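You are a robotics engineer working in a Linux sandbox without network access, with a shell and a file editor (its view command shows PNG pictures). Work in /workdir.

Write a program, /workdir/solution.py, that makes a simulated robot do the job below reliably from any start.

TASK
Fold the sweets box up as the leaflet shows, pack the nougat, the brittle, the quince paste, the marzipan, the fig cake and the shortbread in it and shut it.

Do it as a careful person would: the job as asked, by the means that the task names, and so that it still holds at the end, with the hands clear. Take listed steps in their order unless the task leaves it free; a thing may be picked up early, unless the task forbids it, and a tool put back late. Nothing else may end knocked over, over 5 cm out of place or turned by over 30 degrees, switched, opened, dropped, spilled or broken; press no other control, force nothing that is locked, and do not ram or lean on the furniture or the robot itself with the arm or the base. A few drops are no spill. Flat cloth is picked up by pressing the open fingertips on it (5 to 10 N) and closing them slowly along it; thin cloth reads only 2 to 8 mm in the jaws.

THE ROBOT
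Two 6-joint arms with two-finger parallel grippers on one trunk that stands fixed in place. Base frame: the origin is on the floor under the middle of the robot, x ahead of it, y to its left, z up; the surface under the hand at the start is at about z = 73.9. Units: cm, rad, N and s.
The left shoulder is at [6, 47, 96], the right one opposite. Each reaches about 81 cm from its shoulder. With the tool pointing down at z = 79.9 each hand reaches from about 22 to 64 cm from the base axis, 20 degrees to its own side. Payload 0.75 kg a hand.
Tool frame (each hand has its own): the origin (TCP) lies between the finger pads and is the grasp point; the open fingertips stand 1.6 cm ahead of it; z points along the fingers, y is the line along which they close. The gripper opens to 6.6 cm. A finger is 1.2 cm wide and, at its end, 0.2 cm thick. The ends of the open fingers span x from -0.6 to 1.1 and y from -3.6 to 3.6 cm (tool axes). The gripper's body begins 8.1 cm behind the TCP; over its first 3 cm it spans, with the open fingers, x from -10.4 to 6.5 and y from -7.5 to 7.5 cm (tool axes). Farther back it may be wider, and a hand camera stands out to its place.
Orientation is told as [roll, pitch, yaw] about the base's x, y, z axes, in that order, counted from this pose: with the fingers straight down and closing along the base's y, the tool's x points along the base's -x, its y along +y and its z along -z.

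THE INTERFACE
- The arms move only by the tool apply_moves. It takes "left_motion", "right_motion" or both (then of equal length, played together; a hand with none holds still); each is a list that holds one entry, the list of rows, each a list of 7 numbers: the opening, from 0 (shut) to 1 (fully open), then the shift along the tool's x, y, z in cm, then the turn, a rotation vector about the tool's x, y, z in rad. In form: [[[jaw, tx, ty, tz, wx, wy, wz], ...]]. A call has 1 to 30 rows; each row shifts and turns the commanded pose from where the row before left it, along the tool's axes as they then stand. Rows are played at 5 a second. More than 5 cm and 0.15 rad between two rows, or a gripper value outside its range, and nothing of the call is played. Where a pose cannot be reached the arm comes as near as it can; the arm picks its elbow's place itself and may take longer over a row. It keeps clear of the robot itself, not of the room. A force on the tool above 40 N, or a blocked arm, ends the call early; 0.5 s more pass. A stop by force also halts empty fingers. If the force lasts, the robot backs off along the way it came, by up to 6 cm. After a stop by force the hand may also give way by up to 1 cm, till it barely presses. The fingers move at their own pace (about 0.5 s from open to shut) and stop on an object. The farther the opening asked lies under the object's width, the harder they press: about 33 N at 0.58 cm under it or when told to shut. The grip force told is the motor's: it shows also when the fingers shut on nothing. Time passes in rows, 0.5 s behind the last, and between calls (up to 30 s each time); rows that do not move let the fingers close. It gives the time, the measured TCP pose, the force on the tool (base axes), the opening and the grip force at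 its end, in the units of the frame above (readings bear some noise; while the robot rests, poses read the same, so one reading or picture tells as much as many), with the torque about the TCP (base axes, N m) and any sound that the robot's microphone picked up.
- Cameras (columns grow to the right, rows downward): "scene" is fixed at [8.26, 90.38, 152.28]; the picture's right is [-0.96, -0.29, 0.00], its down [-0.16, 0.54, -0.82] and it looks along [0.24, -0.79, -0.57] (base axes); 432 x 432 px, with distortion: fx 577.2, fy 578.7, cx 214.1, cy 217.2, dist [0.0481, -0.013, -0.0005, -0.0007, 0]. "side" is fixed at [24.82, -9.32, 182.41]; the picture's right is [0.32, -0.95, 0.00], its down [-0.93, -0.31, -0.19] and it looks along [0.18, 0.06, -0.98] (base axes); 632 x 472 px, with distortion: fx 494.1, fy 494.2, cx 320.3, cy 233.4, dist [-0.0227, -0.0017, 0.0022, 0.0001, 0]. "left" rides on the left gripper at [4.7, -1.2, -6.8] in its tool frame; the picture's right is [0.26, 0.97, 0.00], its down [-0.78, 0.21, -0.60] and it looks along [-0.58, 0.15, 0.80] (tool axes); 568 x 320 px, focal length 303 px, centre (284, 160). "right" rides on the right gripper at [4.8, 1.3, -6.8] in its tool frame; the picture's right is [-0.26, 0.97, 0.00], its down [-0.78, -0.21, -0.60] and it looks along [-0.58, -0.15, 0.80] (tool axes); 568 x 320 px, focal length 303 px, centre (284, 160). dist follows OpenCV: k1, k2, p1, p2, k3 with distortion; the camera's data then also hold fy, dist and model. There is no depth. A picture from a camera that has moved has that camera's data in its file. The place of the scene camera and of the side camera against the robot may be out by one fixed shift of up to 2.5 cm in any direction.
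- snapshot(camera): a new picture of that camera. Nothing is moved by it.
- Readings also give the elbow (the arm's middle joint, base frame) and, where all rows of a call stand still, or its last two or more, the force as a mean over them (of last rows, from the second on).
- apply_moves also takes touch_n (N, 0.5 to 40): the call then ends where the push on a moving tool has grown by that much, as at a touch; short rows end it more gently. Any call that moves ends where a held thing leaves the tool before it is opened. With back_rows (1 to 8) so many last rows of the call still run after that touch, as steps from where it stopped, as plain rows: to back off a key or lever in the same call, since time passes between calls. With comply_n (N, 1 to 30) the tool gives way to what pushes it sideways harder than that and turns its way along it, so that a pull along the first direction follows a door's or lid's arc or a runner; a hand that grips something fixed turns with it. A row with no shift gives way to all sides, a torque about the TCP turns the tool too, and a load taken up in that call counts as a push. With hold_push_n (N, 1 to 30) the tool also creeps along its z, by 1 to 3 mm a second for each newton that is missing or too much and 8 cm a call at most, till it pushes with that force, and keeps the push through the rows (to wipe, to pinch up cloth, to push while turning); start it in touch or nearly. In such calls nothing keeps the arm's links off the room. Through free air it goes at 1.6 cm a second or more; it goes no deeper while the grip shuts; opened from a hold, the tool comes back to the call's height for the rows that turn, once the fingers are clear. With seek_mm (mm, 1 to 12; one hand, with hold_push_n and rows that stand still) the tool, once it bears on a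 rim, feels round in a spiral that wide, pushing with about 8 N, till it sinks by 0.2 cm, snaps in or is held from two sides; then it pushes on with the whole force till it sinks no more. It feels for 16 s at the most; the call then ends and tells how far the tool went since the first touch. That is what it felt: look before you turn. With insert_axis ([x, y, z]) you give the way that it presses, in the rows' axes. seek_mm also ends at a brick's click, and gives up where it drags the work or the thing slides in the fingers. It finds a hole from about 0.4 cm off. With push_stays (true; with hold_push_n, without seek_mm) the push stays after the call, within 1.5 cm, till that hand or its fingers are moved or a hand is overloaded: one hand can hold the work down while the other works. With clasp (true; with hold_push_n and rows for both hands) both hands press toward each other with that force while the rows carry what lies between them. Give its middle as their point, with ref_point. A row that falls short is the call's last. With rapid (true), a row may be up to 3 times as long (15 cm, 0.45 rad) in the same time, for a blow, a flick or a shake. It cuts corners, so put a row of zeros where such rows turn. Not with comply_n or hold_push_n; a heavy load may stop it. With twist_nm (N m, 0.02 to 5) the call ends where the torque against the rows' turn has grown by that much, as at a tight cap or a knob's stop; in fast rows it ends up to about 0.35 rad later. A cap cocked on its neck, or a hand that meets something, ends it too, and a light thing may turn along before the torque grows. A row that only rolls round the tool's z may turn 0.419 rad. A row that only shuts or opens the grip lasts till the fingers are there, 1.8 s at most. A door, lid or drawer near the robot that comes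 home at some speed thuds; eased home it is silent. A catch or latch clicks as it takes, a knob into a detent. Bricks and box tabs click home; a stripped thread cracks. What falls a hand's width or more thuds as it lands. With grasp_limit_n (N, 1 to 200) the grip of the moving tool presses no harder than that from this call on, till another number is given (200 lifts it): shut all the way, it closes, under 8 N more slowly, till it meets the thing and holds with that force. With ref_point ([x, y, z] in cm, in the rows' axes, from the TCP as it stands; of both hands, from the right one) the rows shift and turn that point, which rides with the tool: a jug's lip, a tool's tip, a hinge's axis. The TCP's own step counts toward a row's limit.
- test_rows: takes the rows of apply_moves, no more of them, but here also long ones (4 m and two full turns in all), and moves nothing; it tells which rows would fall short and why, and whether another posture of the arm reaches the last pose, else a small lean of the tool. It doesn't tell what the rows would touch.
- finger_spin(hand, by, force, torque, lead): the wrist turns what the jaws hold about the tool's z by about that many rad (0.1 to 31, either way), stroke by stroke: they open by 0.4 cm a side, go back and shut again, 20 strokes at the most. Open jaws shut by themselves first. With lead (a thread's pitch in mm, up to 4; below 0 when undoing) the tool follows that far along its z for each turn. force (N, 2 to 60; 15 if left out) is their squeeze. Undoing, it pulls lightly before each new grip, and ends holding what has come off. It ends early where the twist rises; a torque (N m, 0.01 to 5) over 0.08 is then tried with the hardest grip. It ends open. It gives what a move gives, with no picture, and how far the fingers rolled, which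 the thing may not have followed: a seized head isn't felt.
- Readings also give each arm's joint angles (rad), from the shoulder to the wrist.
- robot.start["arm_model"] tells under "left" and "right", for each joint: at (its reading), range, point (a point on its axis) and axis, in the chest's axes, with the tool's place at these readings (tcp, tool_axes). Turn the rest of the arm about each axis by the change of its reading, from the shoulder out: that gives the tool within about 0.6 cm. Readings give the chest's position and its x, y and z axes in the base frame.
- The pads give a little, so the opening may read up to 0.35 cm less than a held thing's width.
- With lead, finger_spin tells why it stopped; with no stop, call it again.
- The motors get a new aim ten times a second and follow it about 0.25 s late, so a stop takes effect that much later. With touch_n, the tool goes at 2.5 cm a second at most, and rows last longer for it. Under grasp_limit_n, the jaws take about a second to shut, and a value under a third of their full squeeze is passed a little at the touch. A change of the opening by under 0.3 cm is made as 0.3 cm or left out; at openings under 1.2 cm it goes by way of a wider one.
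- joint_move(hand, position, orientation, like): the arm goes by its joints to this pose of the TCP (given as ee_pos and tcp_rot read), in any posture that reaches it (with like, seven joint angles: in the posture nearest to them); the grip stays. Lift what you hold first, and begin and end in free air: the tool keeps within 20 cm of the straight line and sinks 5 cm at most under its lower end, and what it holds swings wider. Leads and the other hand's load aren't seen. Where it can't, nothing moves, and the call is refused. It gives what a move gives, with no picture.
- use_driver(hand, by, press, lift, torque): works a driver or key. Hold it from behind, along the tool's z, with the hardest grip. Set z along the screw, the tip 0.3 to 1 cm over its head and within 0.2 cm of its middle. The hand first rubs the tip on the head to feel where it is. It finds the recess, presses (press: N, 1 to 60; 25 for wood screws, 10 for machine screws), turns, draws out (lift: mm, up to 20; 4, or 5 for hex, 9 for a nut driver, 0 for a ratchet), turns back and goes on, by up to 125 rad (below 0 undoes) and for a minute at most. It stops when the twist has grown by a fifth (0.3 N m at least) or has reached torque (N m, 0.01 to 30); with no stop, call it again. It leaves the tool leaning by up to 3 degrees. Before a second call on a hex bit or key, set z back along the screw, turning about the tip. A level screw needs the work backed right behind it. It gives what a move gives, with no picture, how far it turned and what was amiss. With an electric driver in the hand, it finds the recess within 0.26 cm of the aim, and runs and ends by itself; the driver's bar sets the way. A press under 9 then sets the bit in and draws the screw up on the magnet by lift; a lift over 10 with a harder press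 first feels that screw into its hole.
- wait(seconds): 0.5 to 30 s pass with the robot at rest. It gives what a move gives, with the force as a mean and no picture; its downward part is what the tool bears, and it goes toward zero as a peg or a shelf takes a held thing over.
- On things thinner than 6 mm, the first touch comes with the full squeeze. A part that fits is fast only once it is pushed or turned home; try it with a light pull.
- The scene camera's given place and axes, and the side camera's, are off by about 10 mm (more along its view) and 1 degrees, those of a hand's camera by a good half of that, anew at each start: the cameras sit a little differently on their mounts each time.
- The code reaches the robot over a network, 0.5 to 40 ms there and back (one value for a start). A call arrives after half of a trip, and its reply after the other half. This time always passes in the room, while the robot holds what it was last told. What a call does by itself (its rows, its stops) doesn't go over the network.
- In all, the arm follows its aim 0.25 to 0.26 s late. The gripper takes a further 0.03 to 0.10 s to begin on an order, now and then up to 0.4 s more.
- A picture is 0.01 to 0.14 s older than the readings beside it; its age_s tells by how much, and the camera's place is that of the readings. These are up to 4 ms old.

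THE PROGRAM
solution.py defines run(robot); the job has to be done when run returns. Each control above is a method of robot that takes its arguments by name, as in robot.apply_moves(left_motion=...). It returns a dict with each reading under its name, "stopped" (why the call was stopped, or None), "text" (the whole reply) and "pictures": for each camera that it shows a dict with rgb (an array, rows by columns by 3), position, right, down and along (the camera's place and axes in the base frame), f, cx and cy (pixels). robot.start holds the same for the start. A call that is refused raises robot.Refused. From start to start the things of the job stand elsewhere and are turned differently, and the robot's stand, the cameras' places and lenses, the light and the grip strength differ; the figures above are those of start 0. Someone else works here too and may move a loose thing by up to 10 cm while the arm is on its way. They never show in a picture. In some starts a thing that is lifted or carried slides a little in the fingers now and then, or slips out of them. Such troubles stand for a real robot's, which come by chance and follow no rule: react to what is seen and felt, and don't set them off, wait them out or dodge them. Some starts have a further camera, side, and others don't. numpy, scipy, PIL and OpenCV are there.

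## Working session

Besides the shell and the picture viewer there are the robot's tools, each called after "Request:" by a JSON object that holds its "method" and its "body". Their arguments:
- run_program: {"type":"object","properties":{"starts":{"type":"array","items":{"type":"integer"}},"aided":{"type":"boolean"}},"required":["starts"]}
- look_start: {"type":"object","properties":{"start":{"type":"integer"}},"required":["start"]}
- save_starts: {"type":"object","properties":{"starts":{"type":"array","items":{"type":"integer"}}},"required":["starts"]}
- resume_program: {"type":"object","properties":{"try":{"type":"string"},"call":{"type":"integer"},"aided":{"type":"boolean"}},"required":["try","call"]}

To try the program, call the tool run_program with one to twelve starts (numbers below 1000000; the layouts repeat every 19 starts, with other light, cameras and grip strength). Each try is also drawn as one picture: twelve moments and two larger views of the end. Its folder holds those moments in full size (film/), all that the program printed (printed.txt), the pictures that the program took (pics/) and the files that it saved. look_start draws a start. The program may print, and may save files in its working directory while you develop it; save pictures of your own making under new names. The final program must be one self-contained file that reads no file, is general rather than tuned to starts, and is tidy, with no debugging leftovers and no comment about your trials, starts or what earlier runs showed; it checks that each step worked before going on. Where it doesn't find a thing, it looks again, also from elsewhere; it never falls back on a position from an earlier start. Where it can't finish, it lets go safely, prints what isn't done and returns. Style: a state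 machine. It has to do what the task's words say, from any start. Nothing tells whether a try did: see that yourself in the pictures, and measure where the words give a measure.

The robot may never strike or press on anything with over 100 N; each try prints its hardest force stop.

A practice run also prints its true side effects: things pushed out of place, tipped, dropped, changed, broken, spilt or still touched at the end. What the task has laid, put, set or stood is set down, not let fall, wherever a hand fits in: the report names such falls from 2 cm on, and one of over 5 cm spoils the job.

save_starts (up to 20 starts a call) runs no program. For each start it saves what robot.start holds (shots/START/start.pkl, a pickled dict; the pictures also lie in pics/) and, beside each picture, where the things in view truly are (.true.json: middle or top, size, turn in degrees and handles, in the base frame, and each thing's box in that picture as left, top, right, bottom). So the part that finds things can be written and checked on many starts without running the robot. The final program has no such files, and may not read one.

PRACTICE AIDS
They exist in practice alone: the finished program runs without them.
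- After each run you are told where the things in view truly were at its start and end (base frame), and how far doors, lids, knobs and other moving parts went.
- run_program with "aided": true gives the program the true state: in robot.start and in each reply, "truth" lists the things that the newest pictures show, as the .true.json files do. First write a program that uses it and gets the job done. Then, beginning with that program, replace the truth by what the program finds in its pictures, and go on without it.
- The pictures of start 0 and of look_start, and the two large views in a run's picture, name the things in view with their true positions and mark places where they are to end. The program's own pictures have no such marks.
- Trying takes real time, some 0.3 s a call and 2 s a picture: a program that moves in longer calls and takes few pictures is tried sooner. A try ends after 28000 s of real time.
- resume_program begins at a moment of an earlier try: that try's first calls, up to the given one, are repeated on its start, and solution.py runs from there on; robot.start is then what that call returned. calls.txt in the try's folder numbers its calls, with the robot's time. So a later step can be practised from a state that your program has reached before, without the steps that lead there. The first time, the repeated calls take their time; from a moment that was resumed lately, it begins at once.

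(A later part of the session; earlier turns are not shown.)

```bash
cd /workdir; ls; wc -l src/*.py
```

```text
__pycache__
dev
pics
runs
shots
solution.py
src
start0
view
  381 src/a_motion.py
  458 src/b_vision.py
   87 src/c_grips.py
  715 src/d_job.py
 1641 total
```

```bash
cd /workdir; cat src/a_motion.py
```

```text
"""Folds the sweets box as its leaflet shows, packs the six sweets in it and shuts it.

Lengths are in cm, forces in N and angles in degrees, except for joint angles and rotation vectors (rad).
Points are in the base frame, but with z counted from the table top. The box has axes of its own: u points away
from the robot, v from the lid towards the front wall.
"""
from collections import Counter, namedtuple
from contextlib import suppress

import cv2
import numpy as np
from numpy.linalg import norm
from scipy.ndimage import map_coordinates
from scipy.optimize import least_squares
from scipy.spatial.transform import Rotation

UP = np.array([0.0, 0.0, 1.0])
ZERO = np.zeros(3)
TABLE = 73.9 * UP
TOOL_DOWN = np.diag([-1.0, 1.0, -1.0])
OPEN = 6.6


class Trouble(Exception):
    """A step has not worked."""


class Refusal(Trouble):
    """A move is not possible, and nothing has moved."""


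# ---------------------------------------------------------------------------------------------------- geometry

def vec(*values):
    return np.array(values, float)


def unit(v):
    return np.asarray(v, float) / norm(v)


def cos(angle):
    return np.cos(np.radians(angle))


def sin(angle):
    return np.sin(np.radians(angle))


def angle_of(x, y):
    return np.degrees(np.arctan2(y, x))


def arc(a, b, angle):
    """The direction that lies by the angle from a towards b."""
    return a * cos(angle) + b * sin(angle)


def spin(w):
    """The matrix of a rotation vector."""
    return cv2.Rodrigues(np.asarray(w, float))[0]


def turned(axis, angle):
    return spin(np.radians(angle) * np.asarray(axis, float))


def rotvec(R):
    return Rotation.from_matrix(R).as_rotvec()


def tool_axes(along, closing):
    """The orientation of a tool that points along one direction and closes as nearly as it can along another."""
    z = unit(along)
    y = unit(closing - z * (closing @ z))
    return np.column_stack([np.cross(y, z), y, z])


def leaning(heading, lean, closing):
    """The orientation of a tool that points down and, by the lean, towards the heading."""
    return tool_axes(arc(-UP, unit(heading), lean), closing)


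def flipped(R):
    return R * vec(-1, -1, 1)


# ------------------------------------------------------------------------------------------------------ motion

JOINTS = [0, 1, 3, 4, 5, 6]
TIP = vec(0.33, 0, 1.51)
BACKLASH = np.radians([0.05, 0.65, 0.35, 0.22, 0.22, 0.25])
STIFFNESS = vec(50, 300, 250, 9, 40, 10)
BODY = np.array([[x * s, y * t, z] for x, y in ((1, 2.5), (0, 7.5)) for t in (1, -1) for z in (-9.7, -12.7)
                 for s in (-10.4, 6.5)])
STAND_EDGE, STAND_TOP = 18.0, 9.1


class Arm:
    """Kinematics of one arm."""

    def __init__(self, model, chest):
        origin = np.asarray(chest) - TABLE
        self.rest = np.array(model['at'])[JOINTS]
        self.points = np.array(model['point'])[JOINTS] + origin
        self.axes = np.array([unit(a) for a in np.array(model['axis'])[JOINTS]])
        self.low, self.high = np.array(model['range'])[JOINTS].T
        self.tcp = np.array(model['tcp']) + origin
        left, _, right = np.linalg.svd(np.array(model['tool_axes']).T)
        self.tool = left @ right
        self.shoulder = self.points[1]

    def forward(self, q):
        """The place and orientation of the TCP, and the Jacobian."""
        R, t, axes, points = np.eye(3), ZERO, [], []
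        for axis, point, angle in zip(self.axes, self.points, q - self.rest):
            axes.append(R @ axis)
            points.append(R @ point + t)
            Q = spin(axis * angle)
            R, t = R @ Q, t + R @ (point - Q @ point)
        p, axes = R @ self.tcp + t, np.array(axes)
        return p, R @ self.tool, np.vstack([np.cross(axes, p - np.array(points)).T, axes.T])

    def inverse(self, p, R, q, calm=0):
        """The joints near q for a pose, and the error left. `calm` keeps a straight wrist from spinning."""
        weights, roll, brake = vec(3, 3, 3, 20, 20, 20), q[3], np.diag([0, 0, 0, calm, 0, 0])
        for _ in range(30):
            at, Q, J = self.forward(q)
            error, J = np.r_[p - at, rotvec(R @ Q.T)] * weights, J * weights[:, None]
            step = np.linalg.solve(J.T @ J + 0.3 * np.eye(6) + brake, J.T @ error + brake[3] * (roll - q[3]))
            before, q = q, np.clip(q + step * min(1, 0.5 / (np.abs(step).max() + 1e-9)), self.low, self.high)
            if np.abs(q - before).max() < 3e-5:
                break
        allowed = (1.5 if abs(q[4]) < 0.4 else 0.3) if calm else 0
        return q, norm(error[:3]) / 3 + max(0, norm(error[3:]) - allowed)

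    def guess(self, p, R):
        """Joints for a pose with the elbow up and the forearm rolled little."""
        wrist = p - 20 * R[:, 2]
        q = vec(np.arctan2(*(wrist - self.shoulder)[1::-1]), 0.4, 1.3, 0, 0, 0)
        for _ in range(12):
            at, Q, J = self.forward(q)
            J = (J[:3] + np.cross(J[3:].T, -20 * Q[:, 2]).T)[:, :3]
            step = np.linalg.solve(J.T @ J + 4 * np.eye(3), J.T @ (wrist - at + 20 * Q[:, 2]))
            q[:3] = np.clip(q[:3] + np.clip(step, -0.4, 0.4), self.low[:3], self.high[:3])
        _, Q, J = self.forward(q)
        x, y = J[3:, 3], J[3:, 4]
        frame, sense = np.column_stack([x, y, np.cross(x, y)]), np.sign(x @ J[3:, 5])
        q[3:] = Rotation.from_matrix(frame.T @ R @ Q.T @ frame).as_euler('XYX') * [1, 1, sense]
        if abs(q[3]) > 2.2:
            q[3:] = q[3] - np.pi * np.sign(q[3]), -q[4], q[5] - np.pi * np.sign(q[5])
        if abs(q[4]) < 0.1:
            q[3:] = 0, q[4] * np.cos(q[3]), (q[5] + q[3] * sense + np.pi) % (2 * np.pi) - np.pi
        return q


class Hand:
    """Moves the point between the fingertips through waypoints.

    A waypoint is a dict; what it leaves out stays as it is. p, R: place and orientation; f, m: the force and moment
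    to exert, got by aiming the soft joints beyond the pose; jaw: the opening; ramp: change the opening gradually;
    n: the least number of rows.
    """

    def __init__(self, rig, name):
        self.rig, self.name = rig, name
        self.arm = Arm(rig.robot.start['arm_model'][name], rig.reply['chest position'])
        self.offsets, self.bias = np.zeros(6), np.zeros(6)
        self.jaw = min(OPEN, self.opening())
        self.anchor()

    def reading(self, what):
        return np.array(self.rig.reply[f'{self.name}_{what}'])

    def opening(self):
        return float(self.reading('opening'))

    def force(self):
        return self.reading('force')

    def joints(self):
        R = Rotation.from_euler('xyz', self.reading('tcp_rot')).as_matrix() @ TOOL_DOWN
        return self.arm.inverse(self.reading('ee_pos') - TABLE, R, self.reading('joint angles')[JOINTS])[0]

    def pose_at(self, q):
        p, R, _ = self.arm.forward(q + self.offsets)
        return p + R @ TIP, R

    def pose(self):
        return self.pose_at(self.joints())

    def heading(self, p):
        """The level direction from the shoulder to a point."""
        return unit((p - self.arm.shoulder) * vec(1, 1, 0))

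    def anchor(self):
        """Takes the measured pose as the commanded one, as the robot does after a stop."""
        self.q = self.sent = self.joints()
        self.slack, self.f, self.m = np.zeros(6), ZERO, ZERO
        self.p, self.R = self.pose_at(self.q)

    def solve(self, p, R, q, calm=5):
        q, error = self.arm.inverse(p - R @ TIP, R, q + self.offsets, calm)
        return q - self.offsets, error

    def posture(self, p, R):
        q = self.arm.guess(p - R @ TIP, R)
        return self.solve(p, R, q - self.offsets, 5 * (abs(q[4]) < 0.1))

    def margin(self, way):
        """How easily the arm follows the poses: far from joint limits, stand and table. Below -5: not at all."""
        p, R = way[0]['p'], way[0]['R']
        (q, error), least, rolled = self.posture(p, R), 0.5, 0
        for point in way:
            turn = rotvec(R.T @ point['R'])
            for t in np.linspace(0, 1, int(norm(turn) / 0.25) + 2)[1:]:
                if error > 0.1:
                    return -10 - error
                roll, at, Q = q[3], p + t * (point['p'] - p), R @ spin(t * turn)
                q, error = self.solve(at, Q, q)
                body = at + BODY @ Q.T
                room = min(np.maximum(body[:, 0] - STAND_EDGE, body[:, 2] - STAND_TOP).min(), body[:, 2].min())
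                least = min(least, (q - self.arm.low).min(), (self.arm.high - q).min(), 0.2 * room)
                rolled += abs(q[3] - roll)
            p, R = point['p'], point['R']
        return least - 0.15 * rolled if error < 0.1 else -10 - error

    def easiest(self, way_for, options):
        """The option whose way has the best margin."""
        margins = [self.margin(way_for(option)) for option in options]
        if max(margins) < -5:
            raise Trouble(f'the {self.name} hand cannot reach')
        return options[int(np.argmax(margins))]

    def rows_to(self, q):
        (a, Ra, _), (b, Rb, _), self.sent = self.arm.forward(self.sent), self.arm.forward(q), q
        shift, turn = Ra.T @ (b - a), rotvec(Ra.T @ Rb)
        n = int(max(1, np.ceil(norm(shift) / 4.9), np.ceil(norm(turn) / 0.149)))
        jaw = np.clip(self.jaw / OPEN, 0, 1)
        return [np.r_[jaw, spin(-turn * i / n) @ shift / n, turn / n].tolist() for i in range(n)]

    def plan(self, way):
        rows, before = [], dict(vars(self))
        for point in way:
            p, R, f = point.get('p', self.p), point.get('R', self.R), point.get('f', self.f)
            m, jaw = point.get('m', ZERO if 'f' in point else self.m), point.get('jaw', self.jaw)
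            turn, first_jaw = rotvec(self.R.T @ R), self.jaw
            n = int(max(point.get('n', 1), np.ceil(norm(p - self.p) / 3 - 1e-6), np.ceil(norm(turn) / 0.14 - 1e-6)))
            for t in np.arange(1, n + 1) / n:
                Q = self.R @ spin(turn * t)
                q, error = self.solve(self.p + t * (p - self.p), Q, self.q)
                if error > 0.1 + 1.2 * (abs(q[4]) < 0.2):
                    q, error = self.solve(self.p + t * (p - self.p), Q, q, 0)
                if error > 0.1 + 1.2 * (abs(q[4]) < 0.2):
                    vars(self).update(before)
                    raise Refusal(f'the {self.name} hand cannot reach {p.round(1)}')
                self.slack, self.q = np.clip(self.slack + 4 * (q - self.q), -BACKLASH, BACKLASH), q
                self.jaw = first_jaw + t * (jaw - first_jaw) if point.get('ramp') else jaw
                force = self.f + t * (f - self.f)
                moment = self.m + t * (m - self.m) + np.cross(Q @ TIP, force) / 100
                give = self.arm.forward(q)[2].T @ np.r_[force / 100, moment] / STIFFNESS
                rows += self.rows_to(q + self.slack + self.bias + give)
            self.p, self.R, self.f, self.m = p, R, f, m
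        return rows

    def move(self, *way, **options):
        self.rig.play({self: self.plan(way)}, **options)

    def trim(self, times=2):
        """Takes out the error by which the joints have come to rest off their aim. Only in free air."""
        for _ in range(times):
            q = self.joints()
            p, R = self.pose_at(q)
            if norm(p - self.p) < 0.1 and norm(rotvec(R @ self.R.T)) < 0.007:
                return
            if norm(p - self.p) > 2.5:
                raise Trouble(f'the {self.name} hand fell short')
            error = self.q - q
            self.slack = np.where(np.abs(error) > 0.001, np.sign(error) * BACKLASH, self.slack)
            self.bias = np.clip(self.bias + 0.8 * error, -0.04, 0.04)
            self.move({})

    def jump(self, point, detour=True):
        """Goes to a waypoint in free air by the joints; if the robot finds no way, by a detour through a higher posture."""
        q, error = self.posture(point['p'], point['R'])
        if error > 0.1:
            raise Trouble(f"the {self.name} hand cannot reach {point['p'].round(1)}")
        try:
            self.swing(q)
        except Refusal:
            if not detour:
                raise
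            self.swing((self.q + q) / 2 - vec(0, 0.2, 0, 0, 0, 0))
            self.swing(q)
        self.p, self.R = point['p'], point['R']

    def swing(self, q):
        slack = np.clip(4 * (q - self.q), -BACKLASH, BACKLASH)
        sent = q + self.bias + slack
        p, R, _ = self.arm.forward(sent)
        self.rig.call('joint_move', hand=self.name, position=(p + TABLE).tolist(), like=np.insert(sent, 2, 0).tolist(),
                      orientation=Rotation.from_matrix(R @ TOOL_DOWN).as_euler('xyz').tolist())
        self.q, self.sent, self.slack, self.f, self.m = q, sent, slack, ZERO, ZERO
        self.p, self.R = self.pose_at(q)

    def rise(self, height, jaw=None):
        """Goes straight up or, at the end of its reach, up and towards the shoulder."""
        jaw, missing = self.jaw if jaw is None else jaw, max(0, height - self.p[2])
        if missing < 1 and abs(jaw - self.jaw) < 0.1:
            return None
        for inwards in (0, 0.3, 0.7):
            with suppress(Refusal):
                p = self.p + missing * (UP - inwards * self.heading(self.p))
                return self.move(dict(p=p, f=ZERO, jaw=jaw), grasp_limit_n=200)
        raise Trouble(f'the {self.name} hand cannot rise')

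    def hover(self, point, jaw, clear):
        """Comes to rest exactly at a waypoint, by way of a clear height unless it is close by."""
        if norm(rotvec(self.R.T @ point['R'])) > 0.6 or norm((point['p'] - self.p)[:2]) > 6:
            self.rise(clear, jaw)
            self.jump(dict(point, p=point['p'] + max(0, clear - point['p'][2]) * UP))
        self.move(dict(point, jaw=jaw, f=ZERO))
        self.trim()

    def pinch(self, point, jaw, clear, run=5):
        """Goes along the fingers onto a piece of card and grips its faces."""
        self.hover(dict(p=point['p'] - run * point['R'][:, 2], R=point['R']), jaw, clear)
        self.move(dict(p=point['p'], n=3), dict(n=2), dict(jaw=0, n=3), grasp_limit_n=200)
        self.check_pinch()

    def check_pinch(self):
        if not 0.09 < self.opening() < 1.3:
            raise Trouble(f'the {self.name} hand does not hold the card')

    def release(self, jaw, back):
        """Opens and backs out along the fingers. Card that springs out of the grip may stop this for a moment."""
        goal = dict(p=self.p - back * self.R[:, 2], R=self.R, f=ZERO)
        for way in ([dict(jaw=jaw, n=3), goal], [dict(goal, jaw=jaw, n=6)]):
            with suppress(Trouble):
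                return self.move(*way, grasp_limit_n=200)
        return self.move(dict(goal, jaw=jaw, n=6))


class Rig:
    """The robot's two hands and its latest reply."""

    def __init__(self, robot):
        self.robot, self.reply = robot, dict(robot.start)
        self.left, self.right = Hand(self, 'left'), Hand(self, 'right')
        self.heard = ''

    def call(self, control, **arguments):
        try:
            reply = getattr(self.robot, control)(**arguments)
        except self.robot.Refused as refusal:
            raise Refusal(f'{control} was refused: {refusal}') from None
        self.reply.update(reply)
        self.heard += ''.join(line for line in reply['text'].splitlines() if line.startswith('heard'))
        cut_short = [hand for hand in (self.left, self.right)
                     if reply['stopped'] or f'{hand.name} hand out of reach' in reply['text']]
        for hand in cut_short:
            hand.anchor()
        if cut_short:
            raise Trouble(f"{control} ended early: {reply['stopped'] or 'out of reach'}")
        return reply

    def play(self, rows, **options):
        for first in range(0, max(map(len, rows.values())), 30):
            motions = {f'{hand.name}_motion': [part[first:first + 30]] for hand, part in rows.items()}
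            self.call('apply_moves', **motions, **options)

    def together(self, ways):
        """The hands pass their waypoints at the same moments."""
        rows = {hand: [] for hand in ways}
        for points in zip(*ways.values()):
            for hand, point in zip(rows, points):
                rows[hand] += hand.plan([point])
            count = max(map(len, rows.values()))
            for hand, part in rows.items():
                part += [[hand.jaw / OPEN] + [0.0] * 6] * (count - len(part))
        self.play(rows)
```

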